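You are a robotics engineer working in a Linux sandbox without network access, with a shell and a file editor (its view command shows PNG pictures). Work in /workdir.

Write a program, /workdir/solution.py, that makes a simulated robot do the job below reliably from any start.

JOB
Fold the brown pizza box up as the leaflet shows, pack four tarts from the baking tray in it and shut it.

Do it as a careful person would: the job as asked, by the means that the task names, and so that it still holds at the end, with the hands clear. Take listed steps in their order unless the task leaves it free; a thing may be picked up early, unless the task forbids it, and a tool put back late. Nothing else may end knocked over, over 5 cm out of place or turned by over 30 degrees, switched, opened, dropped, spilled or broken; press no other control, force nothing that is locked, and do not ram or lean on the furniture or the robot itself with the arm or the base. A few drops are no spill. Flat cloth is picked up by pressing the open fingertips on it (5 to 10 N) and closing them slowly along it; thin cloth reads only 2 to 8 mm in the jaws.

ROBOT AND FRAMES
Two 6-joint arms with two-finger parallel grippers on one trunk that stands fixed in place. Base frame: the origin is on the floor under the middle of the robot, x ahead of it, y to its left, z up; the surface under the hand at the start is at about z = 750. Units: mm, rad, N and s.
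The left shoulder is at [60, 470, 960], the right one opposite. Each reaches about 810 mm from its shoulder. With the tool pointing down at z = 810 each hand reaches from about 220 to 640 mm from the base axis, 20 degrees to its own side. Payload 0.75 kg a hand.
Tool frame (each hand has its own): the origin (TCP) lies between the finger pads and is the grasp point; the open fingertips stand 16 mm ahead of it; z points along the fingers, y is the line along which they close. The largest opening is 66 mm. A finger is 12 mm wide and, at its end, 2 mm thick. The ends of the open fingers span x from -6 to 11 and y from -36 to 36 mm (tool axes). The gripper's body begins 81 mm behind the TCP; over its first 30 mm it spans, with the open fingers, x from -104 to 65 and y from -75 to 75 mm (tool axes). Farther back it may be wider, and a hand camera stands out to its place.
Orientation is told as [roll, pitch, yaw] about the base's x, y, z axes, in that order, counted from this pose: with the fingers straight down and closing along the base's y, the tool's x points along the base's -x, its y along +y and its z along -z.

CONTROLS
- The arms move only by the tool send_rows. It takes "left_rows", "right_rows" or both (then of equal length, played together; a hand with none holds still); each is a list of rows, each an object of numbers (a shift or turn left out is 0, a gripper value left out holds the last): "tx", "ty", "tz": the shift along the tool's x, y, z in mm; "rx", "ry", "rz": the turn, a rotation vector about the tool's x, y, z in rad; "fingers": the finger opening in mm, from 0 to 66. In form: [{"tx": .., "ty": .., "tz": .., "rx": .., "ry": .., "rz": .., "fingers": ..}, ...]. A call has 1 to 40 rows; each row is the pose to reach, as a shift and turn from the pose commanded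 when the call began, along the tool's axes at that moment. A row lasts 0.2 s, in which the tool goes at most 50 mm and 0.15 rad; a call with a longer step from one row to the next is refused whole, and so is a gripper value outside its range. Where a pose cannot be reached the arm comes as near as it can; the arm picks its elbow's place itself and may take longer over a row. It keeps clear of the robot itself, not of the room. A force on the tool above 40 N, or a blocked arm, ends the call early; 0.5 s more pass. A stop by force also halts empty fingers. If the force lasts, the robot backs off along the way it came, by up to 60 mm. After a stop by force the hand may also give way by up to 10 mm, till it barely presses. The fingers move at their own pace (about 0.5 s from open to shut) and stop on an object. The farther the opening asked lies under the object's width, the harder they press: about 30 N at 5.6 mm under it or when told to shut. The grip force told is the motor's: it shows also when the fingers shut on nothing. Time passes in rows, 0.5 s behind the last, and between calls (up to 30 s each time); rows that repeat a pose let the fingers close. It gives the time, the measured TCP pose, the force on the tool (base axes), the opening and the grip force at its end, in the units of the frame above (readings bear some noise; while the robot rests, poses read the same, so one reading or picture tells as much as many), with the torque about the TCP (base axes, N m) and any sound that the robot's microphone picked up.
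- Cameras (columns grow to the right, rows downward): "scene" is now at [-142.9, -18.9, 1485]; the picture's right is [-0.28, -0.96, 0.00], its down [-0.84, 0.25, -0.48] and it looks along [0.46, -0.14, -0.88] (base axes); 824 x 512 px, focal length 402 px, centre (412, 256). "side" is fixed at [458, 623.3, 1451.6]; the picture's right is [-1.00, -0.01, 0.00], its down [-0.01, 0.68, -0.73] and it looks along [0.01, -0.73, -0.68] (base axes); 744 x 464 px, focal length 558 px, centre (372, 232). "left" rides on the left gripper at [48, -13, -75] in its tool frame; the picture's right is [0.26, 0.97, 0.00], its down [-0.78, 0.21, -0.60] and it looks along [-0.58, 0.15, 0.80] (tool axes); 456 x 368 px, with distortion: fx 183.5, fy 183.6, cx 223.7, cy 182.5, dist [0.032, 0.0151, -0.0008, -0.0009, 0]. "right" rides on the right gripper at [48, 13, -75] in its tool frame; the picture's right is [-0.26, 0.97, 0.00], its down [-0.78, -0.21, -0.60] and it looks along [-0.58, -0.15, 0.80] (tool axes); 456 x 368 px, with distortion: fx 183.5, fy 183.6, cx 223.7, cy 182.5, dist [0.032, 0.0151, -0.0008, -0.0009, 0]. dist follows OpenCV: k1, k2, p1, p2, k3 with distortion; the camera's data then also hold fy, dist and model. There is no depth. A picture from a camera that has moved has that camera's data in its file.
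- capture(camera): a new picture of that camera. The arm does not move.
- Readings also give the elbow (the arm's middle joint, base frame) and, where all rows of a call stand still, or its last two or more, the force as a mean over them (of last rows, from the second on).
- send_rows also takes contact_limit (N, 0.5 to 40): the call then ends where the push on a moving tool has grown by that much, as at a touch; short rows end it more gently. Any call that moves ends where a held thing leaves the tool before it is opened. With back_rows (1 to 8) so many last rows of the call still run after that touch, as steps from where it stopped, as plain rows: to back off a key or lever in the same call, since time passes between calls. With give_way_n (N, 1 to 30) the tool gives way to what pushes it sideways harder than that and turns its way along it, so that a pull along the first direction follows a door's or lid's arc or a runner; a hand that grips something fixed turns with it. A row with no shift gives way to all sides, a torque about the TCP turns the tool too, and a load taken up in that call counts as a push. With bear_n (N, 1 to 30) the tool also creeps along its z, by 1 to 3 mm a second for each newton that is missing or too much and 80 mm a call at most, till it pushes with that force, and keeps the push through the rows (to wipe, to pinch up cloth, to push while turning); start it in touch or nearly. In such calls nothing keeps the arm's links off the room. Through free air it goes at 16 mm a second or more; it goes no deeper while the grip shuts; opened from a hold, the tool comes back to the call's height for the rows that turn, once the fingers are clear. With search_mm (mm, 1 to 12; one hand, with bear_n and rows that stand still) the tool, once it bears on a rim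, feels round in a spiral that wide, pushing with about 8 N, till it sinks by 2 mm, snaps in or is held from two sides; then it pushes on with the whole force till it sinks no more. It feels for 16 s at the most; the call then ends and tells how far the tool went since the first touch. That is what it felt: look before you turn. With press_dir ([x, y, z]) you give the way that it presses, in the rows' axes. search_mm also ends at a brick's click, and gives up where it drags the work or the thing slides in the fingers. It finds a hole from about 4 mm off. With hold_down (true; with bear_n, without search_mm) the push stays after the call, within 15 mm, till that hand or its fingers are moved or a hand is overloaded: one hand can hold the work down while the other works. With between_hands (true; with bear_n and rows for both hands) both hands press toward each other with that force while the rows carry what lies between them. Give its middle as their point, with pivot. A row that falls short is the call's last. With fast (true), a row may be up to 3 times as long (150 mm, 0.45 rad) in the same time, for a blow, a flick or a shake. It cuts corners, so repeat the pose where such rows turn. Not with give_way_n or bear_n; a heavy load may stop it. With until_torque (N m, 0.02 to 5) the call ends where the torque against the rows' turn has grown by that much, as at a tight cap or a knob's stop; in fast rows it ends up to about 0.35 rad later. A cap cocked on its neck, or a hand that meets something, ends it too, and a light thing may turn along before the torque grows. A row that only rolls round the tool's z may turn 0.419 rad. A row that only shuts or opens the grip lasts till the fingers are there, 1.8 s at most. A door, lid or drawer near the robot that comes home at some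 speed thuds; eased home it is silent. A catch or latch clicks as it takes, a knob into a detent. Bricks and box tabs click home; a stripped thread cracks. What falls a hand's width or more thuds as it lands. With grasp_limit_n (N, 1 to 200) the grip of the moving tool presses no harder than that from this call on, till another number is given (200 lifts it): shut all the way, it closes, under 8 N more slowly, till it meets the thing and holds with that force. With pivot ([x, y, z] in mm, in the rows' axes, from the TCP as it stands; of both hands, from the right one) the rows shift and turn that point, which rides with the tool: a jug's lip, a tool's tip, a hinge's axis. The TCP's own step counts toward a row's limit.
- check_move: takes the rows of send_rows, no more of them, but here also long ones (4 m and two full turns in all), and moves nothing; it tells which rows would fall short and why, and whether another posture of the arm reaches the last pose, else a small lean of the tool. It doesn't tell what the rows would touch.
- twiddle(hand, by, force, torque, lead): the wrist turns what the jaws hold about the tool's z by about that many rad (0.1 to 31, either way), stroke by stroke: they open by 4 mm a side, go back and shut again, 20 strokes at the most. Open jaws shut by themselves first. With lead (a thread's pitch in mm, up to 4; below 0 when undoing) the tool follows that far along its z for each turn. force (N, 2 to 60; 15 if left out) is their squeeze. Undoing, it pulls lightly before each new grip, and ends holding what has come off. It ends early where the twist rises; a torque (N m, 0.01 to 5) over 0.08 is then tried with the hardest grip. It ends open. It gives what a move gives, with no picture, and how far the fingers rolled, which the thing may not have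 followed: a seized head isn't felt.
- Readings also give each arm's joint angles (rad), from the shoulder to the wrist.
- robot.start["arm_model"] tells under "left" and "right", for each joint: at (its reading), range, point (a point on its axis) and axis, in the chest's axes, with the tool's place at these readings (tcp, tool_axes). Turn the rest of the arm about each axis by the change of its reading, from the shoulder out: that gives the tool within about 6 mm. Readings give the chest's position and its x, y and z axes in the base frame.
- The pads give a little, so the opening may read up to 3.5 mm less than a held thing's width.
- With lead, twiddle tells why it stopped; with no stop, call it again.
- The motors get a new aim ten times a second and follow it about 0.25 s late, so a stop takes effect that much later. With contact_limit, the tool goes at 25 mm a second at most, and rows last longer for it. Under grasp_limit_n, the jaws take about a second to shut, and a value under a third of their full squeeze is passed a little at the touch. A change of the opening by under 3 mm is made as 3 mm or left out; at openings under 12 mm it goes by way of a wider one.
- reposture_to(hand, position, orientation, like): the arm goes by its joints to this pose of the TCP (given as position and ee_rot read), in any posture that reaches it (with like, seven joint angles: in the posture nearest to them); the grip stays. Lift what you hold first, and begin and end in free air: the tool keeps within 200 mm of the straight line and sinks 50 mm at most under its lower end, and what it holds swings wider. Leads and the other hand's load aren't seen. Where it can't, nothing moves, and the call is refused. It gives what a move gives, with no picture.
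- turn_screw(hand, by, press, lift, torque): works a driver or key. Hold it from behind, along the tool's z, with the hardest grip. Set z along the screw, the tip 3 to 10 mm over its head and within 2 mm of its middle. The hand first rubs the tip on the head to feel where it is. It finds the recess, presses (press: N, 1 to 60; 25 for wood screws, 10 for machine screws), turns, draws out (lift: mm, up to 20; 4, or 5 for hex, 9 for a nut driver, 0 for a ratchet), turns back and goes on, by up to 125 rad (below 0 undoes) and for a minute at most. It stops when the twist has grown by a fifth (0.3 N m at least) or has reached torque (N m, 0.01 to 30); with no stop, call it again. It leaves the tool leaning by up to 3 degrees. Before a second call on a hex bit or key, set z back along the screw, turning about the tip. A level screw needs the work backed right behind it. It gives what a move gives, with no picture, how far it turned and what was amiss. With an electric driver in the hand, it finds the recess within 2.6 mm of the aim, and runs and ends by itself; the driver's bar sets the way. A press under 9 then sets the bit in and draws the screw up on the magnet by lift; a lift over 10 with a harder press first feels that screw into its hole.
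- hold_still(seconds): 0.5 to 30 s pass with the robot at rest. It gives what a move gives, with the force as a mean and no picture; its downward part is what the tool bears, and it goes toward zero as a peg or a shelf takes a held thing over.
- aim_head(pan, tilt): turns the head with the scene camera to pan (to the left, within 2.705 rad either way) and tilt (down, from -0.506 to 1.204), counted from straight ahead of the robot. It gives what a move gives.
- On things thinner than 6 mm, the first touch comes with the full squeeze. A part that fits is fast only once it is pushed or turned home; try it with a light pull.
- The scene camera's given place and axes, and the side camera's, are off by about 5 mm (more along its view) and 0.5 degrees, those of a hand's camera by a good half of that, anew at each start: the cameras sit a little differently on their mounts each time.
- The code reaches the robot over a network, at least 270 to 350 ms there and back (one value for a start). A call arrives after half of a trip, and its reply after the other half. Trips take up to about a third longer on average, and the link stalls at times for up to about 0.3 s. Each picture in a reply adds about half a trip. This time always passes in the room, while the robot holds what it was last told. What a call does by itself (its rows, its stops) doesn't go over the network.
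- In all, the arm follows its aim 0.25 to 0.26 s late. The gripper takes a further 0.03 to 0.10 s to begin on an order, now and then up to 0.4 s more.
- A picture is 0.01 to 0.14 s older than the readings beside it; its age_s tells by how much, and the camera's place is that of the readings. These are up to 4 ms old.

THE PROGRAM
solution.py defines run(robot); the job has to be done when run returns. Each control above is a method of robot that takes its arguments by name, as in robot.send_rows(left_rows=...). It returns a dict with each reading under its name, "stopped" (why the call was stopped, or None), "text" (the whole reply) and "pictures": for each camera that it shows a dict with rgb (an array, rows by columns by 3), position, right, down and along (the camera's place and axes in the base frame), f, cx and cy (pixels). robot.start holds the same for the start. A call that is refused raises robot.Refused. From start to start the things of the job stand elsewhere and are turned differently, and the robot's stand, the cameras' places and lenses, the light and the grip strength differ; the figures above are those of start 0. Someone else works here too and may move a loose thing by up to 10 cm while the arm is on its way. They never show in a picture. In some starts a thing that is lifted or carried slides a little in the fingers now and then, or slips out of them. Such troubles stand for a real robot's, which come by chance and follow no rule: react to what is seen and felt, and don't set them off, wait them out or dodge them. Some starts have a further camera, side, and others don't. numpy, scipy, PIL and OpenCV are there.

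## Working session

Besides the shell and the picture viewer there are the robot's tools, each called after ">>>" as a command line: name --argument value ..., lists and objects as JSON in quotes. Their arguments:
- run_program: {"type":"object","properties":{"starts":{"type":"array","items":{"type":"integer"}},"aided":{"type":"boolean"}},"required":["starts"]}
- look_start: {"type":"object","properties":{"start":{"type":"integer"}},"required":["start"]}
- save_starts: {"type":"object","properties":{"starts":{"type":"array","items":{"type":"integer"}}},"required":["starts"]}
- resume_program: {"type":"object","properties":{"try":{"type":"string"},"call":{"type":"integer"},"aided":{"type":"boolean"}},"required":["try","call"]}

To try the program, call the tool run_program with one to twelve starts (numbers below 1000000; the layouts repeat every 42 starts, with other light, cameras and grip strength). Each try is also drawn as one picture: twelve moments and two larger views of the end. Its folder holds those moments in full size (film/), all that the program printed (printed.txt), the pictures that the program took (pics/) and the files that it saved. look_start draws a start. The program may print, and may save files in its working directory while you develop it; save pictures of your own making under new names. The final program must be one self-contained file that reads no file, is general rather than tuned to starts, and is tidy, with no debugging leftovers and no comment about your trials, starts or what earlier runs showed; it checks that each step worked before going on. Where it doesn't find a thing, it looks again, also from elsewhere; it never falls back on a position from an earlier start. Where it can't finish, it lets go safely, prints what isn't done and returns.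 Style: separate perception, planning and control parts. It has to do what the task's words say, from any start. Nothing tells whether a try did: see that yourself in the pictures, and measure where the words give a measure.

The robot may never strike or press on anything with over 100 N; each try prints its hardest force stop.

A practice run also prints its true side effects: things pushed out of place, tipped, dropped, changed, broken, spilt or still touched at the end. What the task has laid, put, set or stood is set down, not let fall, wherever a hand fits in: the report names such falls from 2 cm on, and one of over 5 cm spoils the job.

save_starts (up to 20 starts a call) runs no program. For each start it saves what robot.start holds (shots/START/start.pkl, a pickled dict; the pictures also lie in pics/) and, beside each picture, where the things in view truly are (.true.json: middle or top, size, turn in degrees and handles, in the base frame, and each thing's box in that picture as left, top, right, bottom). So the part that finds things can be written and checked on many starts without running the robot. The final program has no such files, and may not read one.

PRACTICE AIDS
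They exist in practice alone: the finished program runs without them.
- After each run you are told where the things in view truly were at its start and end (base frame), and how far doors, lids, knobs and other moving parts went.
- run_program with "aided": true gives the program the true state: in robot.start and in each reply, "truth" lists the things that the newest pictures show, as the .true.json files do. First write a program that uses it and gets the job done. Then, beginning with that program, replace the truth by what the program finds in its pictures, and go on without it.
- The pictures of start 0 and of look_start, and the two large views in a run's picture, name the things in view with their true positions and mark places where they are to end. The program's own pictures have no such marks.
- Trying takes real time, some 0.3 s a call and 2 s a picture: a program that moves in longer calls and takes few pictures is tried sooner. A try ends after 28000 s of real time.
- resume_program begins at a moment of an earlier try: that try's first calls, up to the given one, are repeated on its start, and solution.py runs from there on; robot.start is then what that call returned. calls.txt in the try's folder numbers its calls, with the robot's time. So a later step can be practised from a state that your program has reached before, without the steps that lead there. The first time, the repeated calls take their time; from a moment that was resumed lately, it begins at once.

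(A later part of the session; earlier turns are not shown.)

```bash
cd /workdir && wc -l src/* && cat src/d_plan.py
```

```text
  138 src/a_geom.py
   89 src/b_box.py
  385 src/c_see.py
  412 src/d_plan.py
  260 src/e_arm.py
  825 src/f_job.py
 2109 total


# ==========================================================================
# Planning: places and steps, in the box frame unless said otherwise
# ==========================================================================

# A tip frame, the opening, the force to push with and how far along the tool's y that force acts.
Step = namedtuple('Step', 'tip fingers push lever', defaults=(None, np.zeros(3), 0.0))
PRESS, HARDEST_PRESS, HOVER, OVER_LID = 14.0, 35.0, 70.0, 280.0

PARKS = {'left': shift(300, 420, 980) @ turn(z=-15) @ DOWN, 'right': shift(280, -580, 1030) @ turn(z=-20) @ DOWN}
LOW_VIEW = shift(-20, -120, 140) @ turn(z=90) @ DOWN
HIGH_VIEW = shift(10, -115, OVER_LID) @ turn(z=-90) @ DOWN
WALL_VIEW = shift(10, -40, 150) @ turn(z=60) @ DOWN
PACKING_VIEW = shift(-10, 0, 150) @ turn(z=60) @ DOWN
RIDGE_VIEW = shift(-70, 90, 130) @ turn(x=-25) @ DOWN
SURVEYS = {
    'right': [shift(0, -130, 140) @ turn(z=90) @ DOWN,
              shift(-130, -150, 110) @ turn(x=30) @ DOWN,
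              shift(-30, -40, 140) @ turn(z=-70) @ turn(x=30) @ DOWN,
              shift(-70, -60, 90) @ turn(z=90) @ turn(x=35) @ DOWN],
    'left': [shift(0, 150, 140) @ turn(x=-20) @ turn(z=-90) @ DOWN,
             RIDGE_VIEW,
             shift(-30, 110, 110) @ turn(x=-35) @ turn(z=-50) @ DOWN]}


def downward(force):
    return np.array([0, 0, -force])


def above(tip, rises, fingers=None):
    return [Step(shift(z=rise) @ tip, fingers) for rise in rises]


def behind(tip, distances, fingers=None):
    return [Step(tip @ shift(z=-distance), fingers) for distance in distances]


def pressing(tip, forces):
    return [Step(tip, None, downward(force)) for force in forces]


def between(start, end, count):
    """Folds on the way from one set to another."""
    return [{**start, **{name: start.get(name, 0.0) * (1 - share) + angle * share for name, angle in end.items()}}
            for share in np.linspace(0, 1, count)]


def rest_after(angle):
    """Where a crease comes to rest after it was held at this angle."""
    return 0.64 * angle - 6.5


# ---- where the box is worked on (base frame) ----

SEARCH_MIDDLE = shift(420, -240, TABLE)  # the middle of the right hand's part of the table


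def first_station(box, edge):
    """The nearest place where the flat blank's near side lies on the table and within reach."""
    x = np.clip(box[0, 3], max(edge + 160, 420), max(edge + 160, 500))
    y = np.clip(box[1, 3], -420, math.sqrt(max(450 ** 2 - (x - 60) ** 2, 140 ** 2)) - 470)
    return shift(x, y, TABLE) @ turn(z=heading(box))


def folding_station(edge, tarts):
    return shift(max(edge + 150, 420), min(-290, min(tart[1] for tart in tarts) - 280), TABLE)


def over_lid(tip, bearing):
    """Tip frames above the standing lid, the nearest to this one first: more upright, then nearer to the shoulder."""
    raised = shift(z=max(TABLE + OVER_LID - tip[2, 3], 0)) @ tip
    upright = shift(*raised[:3, 3]) @ turn(z=heading(raised @ DOWN)) @ DOWN
    return ([blend(raised, upright, share) for share in (0, 0.3, 0.6, 1)]
            + [shift(-back * cos(bearing), -back * sin(bearing)) @ upright for back in range(25, 250, 25)])


def shared_station(edge, tarts):
    """A place that both hands reach, clear of the tarts."""
    x = np.clip(edge + 100, 365, 402)
    return shift(x, np.clip(min(tart[1] for tart in tarts) - 210, -213 - 0.75 * (402 - x), -205), TABLE)


# ---- the walls ----

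def crease_frame(name):
    """A panel's crease in the flat blank's coordinates, with y toward the panel."""
    panel = PANELS[name]
    return shift(*panel.crease) @ turn(z=math.degrees(math.atan2(panel.axis[1], panel.axis[0])))


DRAG_GRIP = shift(-30, -20, CARD) @ turn(z=90) @ DOWN
CARRY_GRIP = crease_frame('near side') @ shift(z=CARD / 2) @ turn(x=-5) @ shift(z=WALL - 16) @ DOWN

# What is folded by pinching: each hinge's share of the fold, its crease and length, how far in
# from the crease a fingertip may press, the angle that it should rest at and the angle to bend it to.
Flap = namedtuple('Flap', 'hinges crease length inset rest goal')
FLAPS = {
    'near side': Flap({'near side': 1}, crease_frame('near side'), WALL, 54, 83, 156),
    'far side': Flap({'far side': 1}, crease_frame('far side'), WALL, 54, 83, 156),
    'inner wall': Flap({'top': 0.08, 'inner': 0.92}, shift(0, 145.5), 46.0, 42, 84, 172),
    'front wall': Flap({'front': 1}, crease_frame('front'), 54.5, 54, 25, 76),
}
DRAGS = (5.0, 8.0, 2.0)


def folded(flap, angle):
    return {hinge: share * angle for hinge, share in flap.hinges.items()}


# The hand's yaw on each ear before it is folded, which leaves the wrist room to twist it.
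EARS = {'far back ear': 90, 'near back ear': -90, 'near front ear': 90, 'far front ear': -90}
EAR_PUSHES = (2.0, 4.0, 3.0)


def ear_grip(name, folds, radius=30.0, depth=15.0):
    """The tip frame that holds an ear by its faces from above."""
    side = PANELS[name].parent
    x, y = PANELS[side].crease[0], PANELS[name].crease[1]
    upright = shift(x, y + math.copysign(radius, y), WALL - depth) @ turn(z=EARS[name]) @ DOWN
    return panel_frames({**folds, side: max(folds[side], 80)})[name] @ inv(panel_frames({side: 90})[name]) @ upright


class Pinch:
    """Steps for folding a flap whose parent panel lies on the table: the inner fingertip presses on
    the parent, inset from the crease, while the outer one works the flap.  On a low flap the whole hand also
    drags inward, which relieves the inner fingertip.  The crease frame lies on the table with y toward the flap."""
    GAP, SQUEEZE, LEVEL, FIRM = 6.0, 7.0, -3.0, 23.0

    def __init__(self, flap, flipped, angle, drag=0.0):
        self.crease, self.length, self.goal, self.angle = flap.crease, flap.length, flap.goal, angle
        self.drag = drag if angle < 40 else 0.0
        self.reach = flap.length * cos(min(angle, 90)) + CARD / 2 * sin(angle)
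        self.inset = min(flap.inset, OPEN - self.reach - self.GAP)
        self.flip = turn(z=180 * flipped)
        self.sign = -1 if flipped else 1
        self.reached, self.way_back = angle, []

    def step(self, roll, width, press=PRESS, rise=0.0, drag=0.0):
        tilt = width * sin(roll) + CARD
        anchor = shift(0, -self.inset, CARD - min(tilt, 0) + 3.2 * sin(max(roll, 0)) + rise)
        tip = self.crease @ anchor @ turn(x=roll) @ shift(0, width / 2) @ DOWN @ self.flip
        push = self.crease[:3, :3] @ (0, -drag, -press)
        return Step(tip, width, push, -self.sign * width / 2 * np.clip(tilt, -1, 1))

    def above(self, height):
        return self.step(0, OPEN, 0, height).tip

    def rolls(self):
        return [self.step(roll, 50).tip for roll in range(0, 49, 4)]

    def near(self, roll):
        return [self.step(roll, OPEN, 0, rise) for rise in (40, 18, 9, 7)]

    def land(self, roll):
        return ([self.step(roll, OPEN, 0, rise) for rise in (4, 2, 0.5)]
                + [self.step(roll, OPEN, press) for press in (5, 10, PRESS)])

    def nip(self):
        return self.reach + self.inset - self.SQUEEZE

    def anchor(self, tip, width):
        """Takes over where the fingers, at this tip frame and opening, have nipped the flap's edge."""
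        inner = apply(inv(self.crease) @ tip, (0, -self.sign * width / 2, 0))[1]
        self.inset = max(width - self.reach + 0.095 * self.length * sin(self.angle), 4)
        self.crease = self.crease @ shift(y=inner + self.inset)

    def stuck(self, roll):
        """The opening and the flap's angle at this roll, if the nipped edge sticks on the outer finger."""
        depth = self.length * sin(self.angle)
        rise = min(depth + self.inset * sin(roll), self.length)
        width = math.sqrt(self.length ** 2 - rise ** 2) + self.inset * cos(roll) - 0.095 * depth
        return width, roll + math.degrees(math.asin(rise / self.length))

    def lift(self, start, end):
        """Rolls the hand about the firmly pressed inner tip, with the grip left as it is."""
        self.reached, self.way_back = self.stuck(end)[1], np.linspace((end, self.stuck(end)[0]), (20, OPEN), 5)
        return [self.step(roll, self.stuck(roll)[0], self.FIRM, drag=self.drag)._replace(fingers=None)
                for roll in np.linspace(start, end, int((end - start) / 2) + 2)[1:]]

    def fold(self, roll):
        """The nipped edge sticks on the outer finger while the hand rolls about the inner tip.  Once the
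        flap is steep enough to slide on the finger, the outer tip sweeps it round the crease."""
        stuck, goal, sweeps = self.stuck, self.goal, self.goal > 115
        end = next((now for now in np.arange(roll + 2, 46) if stuck(now)[1] > (now + 55 if sweeps else goal)), 46)
        rolls = np.linspace(roll + 2, end, int((end - roll) / 4.5) + 2)
        steps = [self.step(now, stuck(now)[0], drag=self.drag) for now in rolls]
        if self.angle < 40:
            steps = [step._replace(fingers=max(stuck(end)[0] - self.SQUEEZE, 0)) for step in steps]
        last, self.reached = (end, stuck(end)[0]), stuck(end)[1]
        if end == 46 or not sweeps:
            self.way_back = np.linspace(last, (min(end, 20), OPEN), 6)
            return steps
        radius = min(0.6 * self.length, 0.62 * self.inset)

        def on_arc(at):
            x, z = self.inset + radius * cos(at) + CARD / 2 * sin(at), radius * sin(at) - CARD * cos(at)
            return math.degrees(math.atan2(z, x)), math.hypot(x, z)

        path = list(np.linspace(last, on_arc(115), int((46 - end) / 2.5) + 5)[1:])
        path += [on_arc(at) for at in np.linspace(115, goal, 9)[1:]]
        self.reached, self.way_back = goal, [on_arc(at) for at in np.linspace(goal, 100, 6)]
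        return steps + [self.step(*place) for place in path]

    def release(self, opening):
        """The hand eases off and rolls back before it lifts, as a steeply rolled tip may have dug into the card."""
        steps = [self.step(*self.way_back[0], PRESS / 2)._replace(fingers=None)] * 2
        for roll, width in self.way_back[1:]:
            opening = min(width, opening + 6)
            steps.append(self.step(roll, opening, PRESS / 2))
        steps += [self.step(roll, opening, 0, rise)._replace(fingers=None) for rise in (2, 8, 15)]
        for share in np.linspace(0, 1, 5)[1:]:
            steps.append(self.step(roll * (1 - 0.4 * share), opening + (OPEN - opening) * share, 0, 16 + 8 * share))
        return steps + [self.step(0.45 * roll, OPEN, 0, 45), self.step(0.3 * roll, OPEN, 0, 70)]


class RollOver:
    """The left hand's steps for rolling the inner wall over the ears while the box is held down.  The hand leans
    outward: its lower fingertip pushes the front wall upright, then the upper one presses the inner wall round."""
    UPRIGHT, OUTER, INNER, TORQUE, PLACE = 88.0, 35.0, 30.0, 130.0, -58.0
    HOOKED = {'front': UPRIGHT, 'top': 52, 'inner': 88}

    def __init__(self, folds):
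        self.folds = folds

    def hand(self, lower_tip, width, lean, back=0.0):
        return shift(*lower_tip) @ turn(x=-lean) @ shift(self.PLACE, -width / 2, back) @ DOWN

    def wall_push(self, angle, torque=0.0, gap=0.0, back=0.0):
        wall = panel_frames({'front': angle})['front']
        lean = np.interp(angle, (40, self.UPRIGHT), (45, 32))
        tip = self.hand(apply(wall, (0, 91.5 + self.OUTER, 0)) + (0, gap, 0), OPEN, lean, back)
        return Step(tip, OPEN, wall[:3, 2] * torque / self.OUTER, OPEN / 2)

    def approach(self):
        return [self.wall_push(self.folds['front'], 0, 22, back) for back in (75, 40, 15, 0, 0)]

    def raise_wall(self):
        start = self.folds['front']
        return [self.wall_push(start, 0, 10)] + [self.wall_push(angle, min(3.5 * (angle - start), self.TORQUE))
                                                 for angle in np.linspace(start, self.UPRIGHT, 12)]

    def wall_turn(self, share, clear=0.0):
        folds = between({**self.folds, 'front': self.UPRIGHT}, self.HOOKED, 101)[round(100 * share)]
        upper = apply(panel_frames(folds)['inner'], (0, 146.4 + self.INNER, 0))
        lean, span = 32, 94 - upper[1]
        lower = upper + (0, span, -span * sin(lean) / cos(lean))
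        push = np.array([0, np.interp(share, (0, 0.6), (-4, -1)), np.interp(share, (0, 0.4, 1), (0, -7, -11))])
        width = span / cos(lean) + clear
        return Step(self.hand(lower, width, lean), width, push, -width / 2 * min(3 * share, 1))

    def reach_over(self):
        return [self.wall_turn(0, clear) for clear in (20, 15, 10, 5)]

    def turn_over(self, start, end):
        return [self.wall_turn(share) for share in np.linspace(start, end, 7)]

    @staticmethod
    def release(tip):
        way = ((30, 0), (36, 10), (42, 30), (55, 60), (OPEN, 90))
        return [Step(tip @ shift(z=-back), width) for width, back in way]


PIN = shift(0, -45, CARD) @ turn(x=15) @ turn(z=90) @ DOWN
RIDGE = shift(-55, 75, 49) @ turn(x=-40) @ DOWN
WALL_LOCKED = {'front': 90, 'top': 84, 'inner': 96, 'near side': 89, 'far side': 89,
               'near front ear': 90, 'far front ear': 90}
WALL_HOOKED = WALL_LOCKED | {'top': 24, 'inner': 127}
WALL_SPRUNG = {'front': 53, 'top': 33, 'inner': 83}


def astride(width, height, gap=0.0):
    """The right hand astride the front wall, with the outer fingertip this gap outside it."""
    return Step(shift(56, 93 + gap - width / 2, height) @ turn(y=13) @ DOWN, width)


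# ---- the lid ----

FRONT_GRIP = shift(45, 88.5, 18) @ DOWN
SIDE_GRIP = shift(-86.5, 33, 30) @ turn(x=-45) @ turn(z=-90) @ DOWN
LID_BENT, LID_STANDING, LID_LAID_BACK = {'back': 52, 'lid': 74}, {'back': 46, 'lid': 40}, {'back': 42, 'lid': 25}

# Twists of a panel on the lid, best first: where along its crease the hand holds it,
# the hand's lean along that crease and the angle to bend it to.
Twist = namedtuple('Twist', 'name place lean goal')
TWISTS = {'far wing': [Twist('far wing', -281, 57, 154), Twist('far wing', -279, 74, 120)],
          'near wing': [Twist('near wing', -283, -62, 154)],
          'flap': [Twist('flap', 0, 0, 100)]}
LEAST_REST = {'far wing': 80, 'near wing': 80, 'flap': 40}


def tipping(angles):
    """Steps that tip the box backward by its front wall, so that the back wall bends against the table."""
    hinge = shift(0, -91.5, CARD / 2)
    return [Step(hinge @ turn(x=angle) @ inv(hinge) @ FRONT_GRIP, None, downward(min(5, angle / 5)))
            for angle in angles]


def tab_grip(how, flipped, folds, radius=27.0):
    """The tip frame that holds a wing or the flap by its faces, this far from its crease."""
    crease = panel_frames(folds)['lid'] @ shift(0, how.place) @ crease_frame(how.name) @ shift(z=CARD / 2)
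    return (crease @ turn(x=folds.get(how.name, 0.0) - 90) @ shift(z=radius) @ turn(y=how.lean)
            @ DOWN @ turn(z=180 * flipped))


def twisting(how, flipped, folds):
    """Tip frames that bend a wing or the flap, and those that bring it back to where it rests."""
    bent = {how.name: how.goal} | (LID_LAID_BACK if how.name == 'flap' else {})
    rested = between(folds, bent, 11)[1] | {how.name: rest_after(how.goal)}
    return [[tab_grip(how, flipped, each) for each in way]
            for way in (between(folds, bent, 24), between(folds | bent, rested, 10))]


# ---- shutting ----

SHUT = {'back': 89, 'lid': 93, 'flap': 87}
HALF_SHUT = {'back': 90, 'lid': 68}
LID_SPRUNG = [{'back': 46, 'lid': 40}, {'back': 60, 'lid': 55}, {'back': 80, 'lid': 70}]
SHUTTING_X = -20.0
FRONT_VIEW = shift(-25, 150, 105) @ turn(y=-12) @ turn(x=-18) @ turn(z=-90) @ DOWN


def on_lid(flipped, back, lid, lean, gap, along=55.0, width=OPEN, forward=0.0, down=0.0):
    """A step with one fingertip on the lid, this far along it from its crease, and the other behind the back wall."""
    spot = apply(panel_frames({'back': back, 'lid': lid})['lid'], (SHUTTING_X, -139.5 - along, 0))
    tip = shift(*spot) @ shift(0, -gap) @ turn(x=lean) @ shift(0, -width / 2 - 1) @ turn(z=180 * flipped) @ DOWN
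    return Step(tip, width, np.array([0, forward, -down]))


def lowering(flipped, folds):
    """Steps that push the back wall upright, which keeps the wings off the ears,
    and then bring the lid down till its flap hangs before the front wall."""
    back, lid = folds['back'], min(folds['lid'], 44)
    way = np.array([(back, lid, 52, 25, 20, 26, 0, 0), (back, lid, 52, 0, 20, 26, 0, 0),
                    (70, lid + 6, 54, -2, 18, 28, 2.5, 0), (90, lid + 9, 54, -3, 18, 30, 4.5, 0.5),
                    (90, 58, 45, -3, 38, 50, 4.5, 2), (90, 68, 37, -3, 55, OPEN, 3, 3)])
    return [on_lid(flipped, *(a + share * (b - a))) for a, b in zip(way, way[1:]) for share in np.linspace(0, 1, 6)[1:]]


def lid_press(flipped, angle, force):
    return [on_lid(flipped, 90, angle, 37 - (angle - 68) * 0.85, -3, forward=1.5, down=force)] * 3


def box_stop(y, z):
    """The left hand's shut fingertips before the front wall, with the hand leaning away from the lid."""
    return Step(shift(SHUTTING_X, y + 2, z) @ turn(x=-38) @ DOWN, 0.0)


def fence(y, z, push=0.0):
    """The narrow side of the left hand's shut fingers as a nearly upright fence that begins at this place."""
    tip = shift(SHUTTING_X, y, z) @ turn(y=-18) @ turn(x=-24) @ shift(y=5) @ turn(z=-90) @ DOWN
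    return Step(tip, 0.0, np.array([0, -push, 0]))


def guiding(folds):
    """Steps that lead before the hanging flap's edge, and those that push it in over the front wall."""
    z = max(apply(panel_frames(folds)['flap'], (0, -350, 0))[2] - 8, WALL + 22)
    way = [(104, z, 0), (97, z - 3, 1), (91, z - 7, 2), (91, z - 7, 2), (84, z - 11, 2.5), (79, z - 14, 3),
           (76, z - 16, 3), (76, z - 16, 3), (76, 63, 3), (76, 58, 3), (76, 58, 3)]
    return [fence(y, z) for y in (135, 120, 114, 114)], [fence(*place) for place in way]


# ---- the tarts ----

TARTS = 4
TART_PLACES = [(-31, -25), (31, -25), (31, 36), (-31, 36)]
TART_IN_BOX = CARD + TART_HEIGHT
TART_CARRIED, TART_OVER_WALL = TART_HEIGHT + 32, TART_HEIGHT + 60


def tart_grip(middle, yaw, lean=0.0):
    """The tip frame that holds a tart by its rim, given the middle of its top."""
    return shift(*middle) @ turn(z=yaw) @ turn(y=-lean) @ DOWN @ shift(z=14)


def in_box(box, tart):
    return np.abs(apply(inv(box), tart)[:2]).max() < 80


def beside_box(box, tart):
    x, y, _ = apply(inv(box), tart)
    return y > 105 or (y > -60 and abs(x) > 105)


def clear_yaw(box, tart, yaw):
    """The hand's yaw for a tart: close to the box, its fingers must shut along the wall."""
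    x, y, _ = np.abs(apply(inv(box), tart))
    return yaw if max(x, y) > 145 else heading(box) + math.copysign(90, yaw) * (y > x)


def free_place(packed):
    """The next place in the box, given the places of the tarts that are in it."""
    def gap(place):
        return min([np.linalg.norm(tart[:2] - place) for tart in packed], default=np.inf)

    spare = [(x, y) for y in range(-35, 46, 5) for x in range(-45, 46, 5)]
    return next((place for place in TART_PLACES if gap(place) > 2 * TART_RADIUS + 2), None) or max(spare, key=gap)


def handover_places(box, edge, tray_places, tarts):
    """Where a tart can be put down for the other hand (base frame): free places on the tray, then on the table."""
    table = [np.array([x, y, TABLE + TART_HEIGHT]) for x in np.arange(edge + 35, 560, 10) for y in range(-110, 140, 10)]
    table = [place for place in table if all(np.linalg.norm(place - other) > 100 for other in tray_places)]
    table.sort(key=lambda place: np.linalg.norm(place[:2] - (380, -20)))
    return [place for place in tray_places + table
            if apply(inv(box), place)[1] > 148 and all(np.linalg.norm(place - tart) > 70 for tart in tarts)]


def straight(a, b, fingers=None, pace=18.0):
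    change = untwist(inv(a) @ b)
    count = int(max(np.linalg.norm(change[:3]) / pace, np.linalg.norm(change[3:]) / 6)) + 1
    return [Step(blend(a, b, share), fingers) for share in np.arange(1, count + 1) / count]
```

```bash
cd /workdir && cat src/e_arm.py
```

```text
# ==========================================================================
# Control: one arm
# ==========================================================================

class Failure(Exception):
    """A step that could not be done."""


class Cramped(Failure):
    """The arm cannot follow its rows from the posture that it is in."""


class Arm:
    """Moves the fingertips to true poses, with the joints' lag and give allowed for."""
    STIFFNESS = np.array([80.0, 270, 230, 55, 80, 10])
    ROW_SHIFT, ROW_TURN = 42.0, 7.5

    def __init__(self, robot, name):
        self.robot, self.name, self.reply = robot, name, robot.start
        self.chain = Chain(robot.start['arm_model'][name], np.array(robot.start['chest position']))
        stated = inv(self.read_pose()) @ View(robot.start['pictures'][name]).frame
        self.stated_mount = stated
        self.calibration = Calibration(self.chain, stated)
        self.way = np.zeros(6)
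        self.aim = self.joints()
        self.trim = np.zeros(6)
        self.sent, self.in_step, self.other = None, False, None
        self.box, self.clicked = None, False
        self.taken_at = None

    def reading(self, key):
        return self.reply[f'{self.name}_{key}']

    def read_pose(self):
        rotation = Rotation.from_euler('xyz', self.reading('ee_rot')).as_matrix()
        return pose(rotation @ DOWN[:3, :3], self.reading('position'))

    def joints(self):
        return self.chain.solve(self.read_pose(), np.array(self.reading('joint angles'))[Chain.USED])[0]

    def tip(self, joints=None):
        return self.calibration.tool(self.joints() if joints is None else joints) @ TIP

    def camera(self):
        return self.calibration.tool(self.joints()) @ self.calibration.mount

    def bearing(self, point):
        return math.degrees(math.atan2(*(point - self.chain.shoulder)[1::-1]))

    def distance(self, point):
        return np.linalg.norm((point - self.chain.shoulder)[:2])

    def picture(self):
        view = View(self.robot.capture(camera=self.name)['pictures'][self.name])
        if self.calibration.mount is self.stated_mount and self.reading('width') > OPEN - 1:
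            mount = find_mount(view, self.stated_mount)
            self.calibration.mount = self.stated_mount if mount is None else mount
        view.mask_fingers(self.calibration.mount, self.reading('width'))
        return view

    def solve(self, tip, near):
        return self.calibration.joints(tip @ inv(TIP), near)

    def posture(self, tip):
        """The elbow-up joints for a tip frame, with the wrist's roll nearest to its middle; None if out of reach."""
        bearing = math.radians(self.bearing(tip[:3, 3]))
        roll = (bearing - math.radians(heading(tip @ DOWN)) + math.pi) % (2 * math.pi) - math.pi
        side = np.sign(self.chain.axes[0, 2])
        joints, miss = self.solve(tip, np.array([side * bearing, 0.5, 1.5, 0, 1.2, side * roll]))
        low, high = self.chain.limits.T
        return joints if miss < 0.5 and joints[2] > 0.4 and (joints > low + 0.05).all() and (
            joints < high - 0.05).all() else None

    def room(self, tips):
        """The least distance, in rad, from a joint's end or from the straight wrist along these tip frames."""
        joints, least = self.posture(tips[0]), np.inf
        if joints is None:
            return -np.inf
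        for tip in tips:
            joints, miss = self.solve(tip, joints)
            low, high = self.chain.limits.T
            least = min(least, *(joints - low), *(high - joints), joints[2] - 0.3, joints[4] - 0.15, 1 - miss)
        return least

    def lag(self, joints, give):
        """How far the command must lead the joints for their weight and their friction, which grows with the load."""
        tool = self.chain.frame(joints)
        lever = self.distance(tool[:3, 3] - 150 * tool[:3, 2])
        sag = np.array([0, 0.041 * lever, 5.5, 0.5, 1, 0])
        friction = np.array([3, 3.5, 2.5, 4.5, 4, 5]) + np.array([0, 0.48, 0.5, 0, 0, 0]) * np.abs(sag - 1000 * give)
        return (self.way * friction - sag) / 1000

    def tip_jacobian(self, joints, lever=0.0):
        tool, jacobian = self.chain.forward(joints)
        return jacobian[:3] + np.cross(jacobian[3:].T, tool[:3, :3] @ (TIP[:3, 3] + (0, lever, 0))).T

    def give(self, joints, force, lever=0.0):
        """How far the joints give when the fingertips push with this force."""
        return self.tip_jacobian(joints, lever).T @ force / 1000 / self.STIFFNESS

    def command(self, joints, step):
        """The pose to send so that the joints come to these angles and the tips press as asked."""
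        self.way = np.clip(self.way + (joints - self.aim) / 0.002, -1, 1)
        self.aim = joints
        give = self.give(joints, step.push, step.lever)
        return self.chain.frame(joints + self.trim + self.lag(joints, give) + give)

    def settle(self):
        """In free air, gives the arm an absolute command, from which rows can be counted."""
        self.command_absolutely(self.command(self.joints(), Step(None)))

    def unwind(self, tip):
        """In free air, goes to a tip frame by the joints, out of whatever posture the arm is in."""
        joints = self.posture(tip)
        self.command_absolutely(self.command(joints, Step(None)), like=np.insert(joints, 2, 0).tolist())

    def command_absolutely(self, target, **options):
        """Beside the other hand this may be refused; then rows lead there from the command that the pose suggests."""
        angles = Rotation.from_matrix((target @ DOWN)[:3, :3]).as_euler('xyz')
        try:
            self.reply = self.robot.reposture_to(hand=self.name, position=target[:3, 3].tolist(),
                                                 orientation=angles.tolist(), **options)
            self.in_step = not self.reply['stopped']
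            self.sent = target if self.in_step else self.read_pose()
        except self.robot.Refused:
            joints = self.joints()
            give = self.give(joints, -np.array(self.reading('force')))
            self.sent, self.in_step = self.chain.frame(joints + self.lag(joints, give) + give), False
            print('   REFUSED', self.name, f0((target - self.sent)[:3, 3]))  #D
            self.send([(target, None)], {})

    def true_up(self):
        """In free air, adds to the next commands what the joints fell short by."""
        short = np.clip(self.aim - self.joints(), -0.015, 0.015)
        self.way = np.clip(self.way + short / 0.002 * (self.way * short > 0), -1, 1)
        self.trim = self.trim + short

    def hold_to(self, step, slack=2.0):
        """Repeats a step, each time with what the joints fell short by, till the tips are there."""
        for _ in range(4):
            if np.linalg.norm((self.tip() - self.box @ step.tip)[:3, 3]) < slack:
                break
            self.true_up()
            self.work([step] * 2)

    def correct_push(self, force, slack):
        """In contact, adds to the next commands what the push lacks of this force; False if that is within slack."""
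        lacking = force + np.array(self.reading('force'))
        if np.linalg.norm(lacking) < slack:
            return False
        self.trim = self.trim + self.give(self.aim, 0.8 * lacking)
        return True

    def load(self):
        """The upward force on the fingertips, and where it acts along the tool's y."""
        axes, force = self.tip()[:3, :3], np.array(self.reading('force'))
        torque = np.array(self.reading('ft_torque')) * 1000 - np.cross(axes @ TIP[:3, 3], force)
        return force[2], -torque @ axes[:, 0] / max(force[2], 3)

    def follow(self, steps, **options):
        """Runs the steps; where the grip merely lost what it pinched, it goes on with the rest."""
        rows = []
        for step in steps:
            joints, miss = self.solve(step.tip, self.aim)
            if miss > 2:
                raise Failure(f'a pose is out of the {self.name} arm\'s reach')
            target = self.command(joints, step)
            rows += [(target, step.fingers)]
        while rows:
            rows = self.send(rows, options)

    def work(self, steps, **options):
        """Runs steps that are given in the frame of the box, as this arm's camera last saw it."""
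        self.follow([step._replace(tip=self.box @ step.tip, push=self.box[:3, :3] @ step.push) for step in steps],
                    **options)

    def send(self, rows, options):
        """Sends the first rows in one call and returns those that are still to do."""
        spread, last = [], self.sent
        for target, fingers in rows:
            change = untwist(inv(last) @ target)
            count = math.ceil(max(np.linalg.norm(change[:3]) / 48, np.linalg.norm(change[3:]) / 8.4, 1e-6))
            spread += [(blend(last, target, (i + 1) / count), fingers) for i in range(count)]
            last = target
        now = spread[:40]
        message = []
        for target, fingers in now:
            change = untwist(inv(self.sent) @ target)
            row = dict(zip(('tx', 'ty', 'tz', 'rx', 'ry', 'rz'), [*change[:3], *np.radians(change[3:])]))
            message.append({**row, **({} if fingers is None else {'fingers': np.clip(fingers, 0, OPEN)})})
        message = [{key: float(value) for key, value in row.items()} for row in message]
        if 'bear_n' in options:
            way = unit(self.tip_jacobian(self.aim) @ self.give(self.aim, downward(1.0)))
            options = options | {'press_dir': (way @ self.sent[:3, :3]).tolist(), 'bear_n': -options['bear_n'] * way[2]}
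            self.in_step = False
        self.reply = self.robot.send_rows(**{self.name + '_rows': message}, **options)
        self.clicked = self.clicked or 'click' in self.reply['text']
        reason = self.reply['stopped'] or ('out of reach' in self.reply['text'] and 'short of its goal')
        if not reason:
            self.sent = now[-1][0]
            return spread[40:]
        print('   STOP', self.robot.n, reason[:70], self.reading('force'))  #D
        self.heed_stop()
        lost = 'left the tool' in reason
        if not lost or self.taken_at is not None:
            self.aim, self.taken_at = self.joints(), None if lost else self.taken_at
            raise (Failure if self.reply['stopped'] else Cramped)(f'the {self.name} arm was {reason}')
        done = int(reason.split('row')[1].split()[0])
        if 'bear_n' not in options:
            self.command_absolutely(now[done - 1][0])
        return spread[min(done, len(spread) - 1):]

    def heed_stop(self):
        """A stop leaves both arms commanded to where they are; the other one is sent back to its command."""
        self.sent, self.in_step = self.read_pose(), False
        if self.other.sent is not None:
            self.other.reply = self.reply
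            self.other.command_absolutely(self.other.sent)

    def route(self, tip, fingers=None):
        """Steps along the straight line to a tip frame, turning the way that the wrist allows."""
        goal = self.posture(tip)
        if goal is None:
            raise Failure(f'a pose is out of the {self.name} arm\'s reach')
        begin, start = self.aim, self.tip(self.aim)
        turns = [self.tip(begin + share * (goal - begin)) for share in np.linspace(0, 1, 9)]
        angle = sum(np.linalg.norm(untwist(inv(a) @ b)[3:]) for a, b in zip(turns, turns[1:]))
        count = math.ceil(max(np.linalg.norm(tip[:3, 3] - start[:3, 3]) / self.ROW_SHIFT, angle / self.ROW_TURN, 1))
        steps = []
        for share in np.arange(1, count + 1) / count:
            frame = self.tip(begin + share * (goal - begin))
            frame[:3, 3] = start[:3, 3] + share * (tip[:3, 3] - start[:3, 3])
            steps.append(Step(frame, fingers))
        return steps + steps[-1:]

    def travel(self, tip, fingers=None):
        self.trim = np.zeros(6)
        for _ in range(3):
            if not self.in_step:
                self.settle()
            self.follow(self.route(tip, fingers))
            off = untwist(inv(tip) @ self.tip())
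            if np.linalg.norm(off[:3]) < 20 and np.linalg.norm(off[3:]) < 5:
                return
            print('   ASTRAY', self.name, f0(off))  #D
            self.in_step = False
        raise Failure(f'the {self.name} arm does not get to its place')

    def grip(self, widths, **options):
        rows = [(self.sent, width) for width in widths]
        while rows:
            rows = self.send(rows, options)

    def wait(self, seconds):
        self.reply = self.robot.hold_still(seconds=seconds)
        if self.reply['stopped']:
            print('   STOP wait', self.reply['stopped'][:70])  #D
            self.heed_stop()
```

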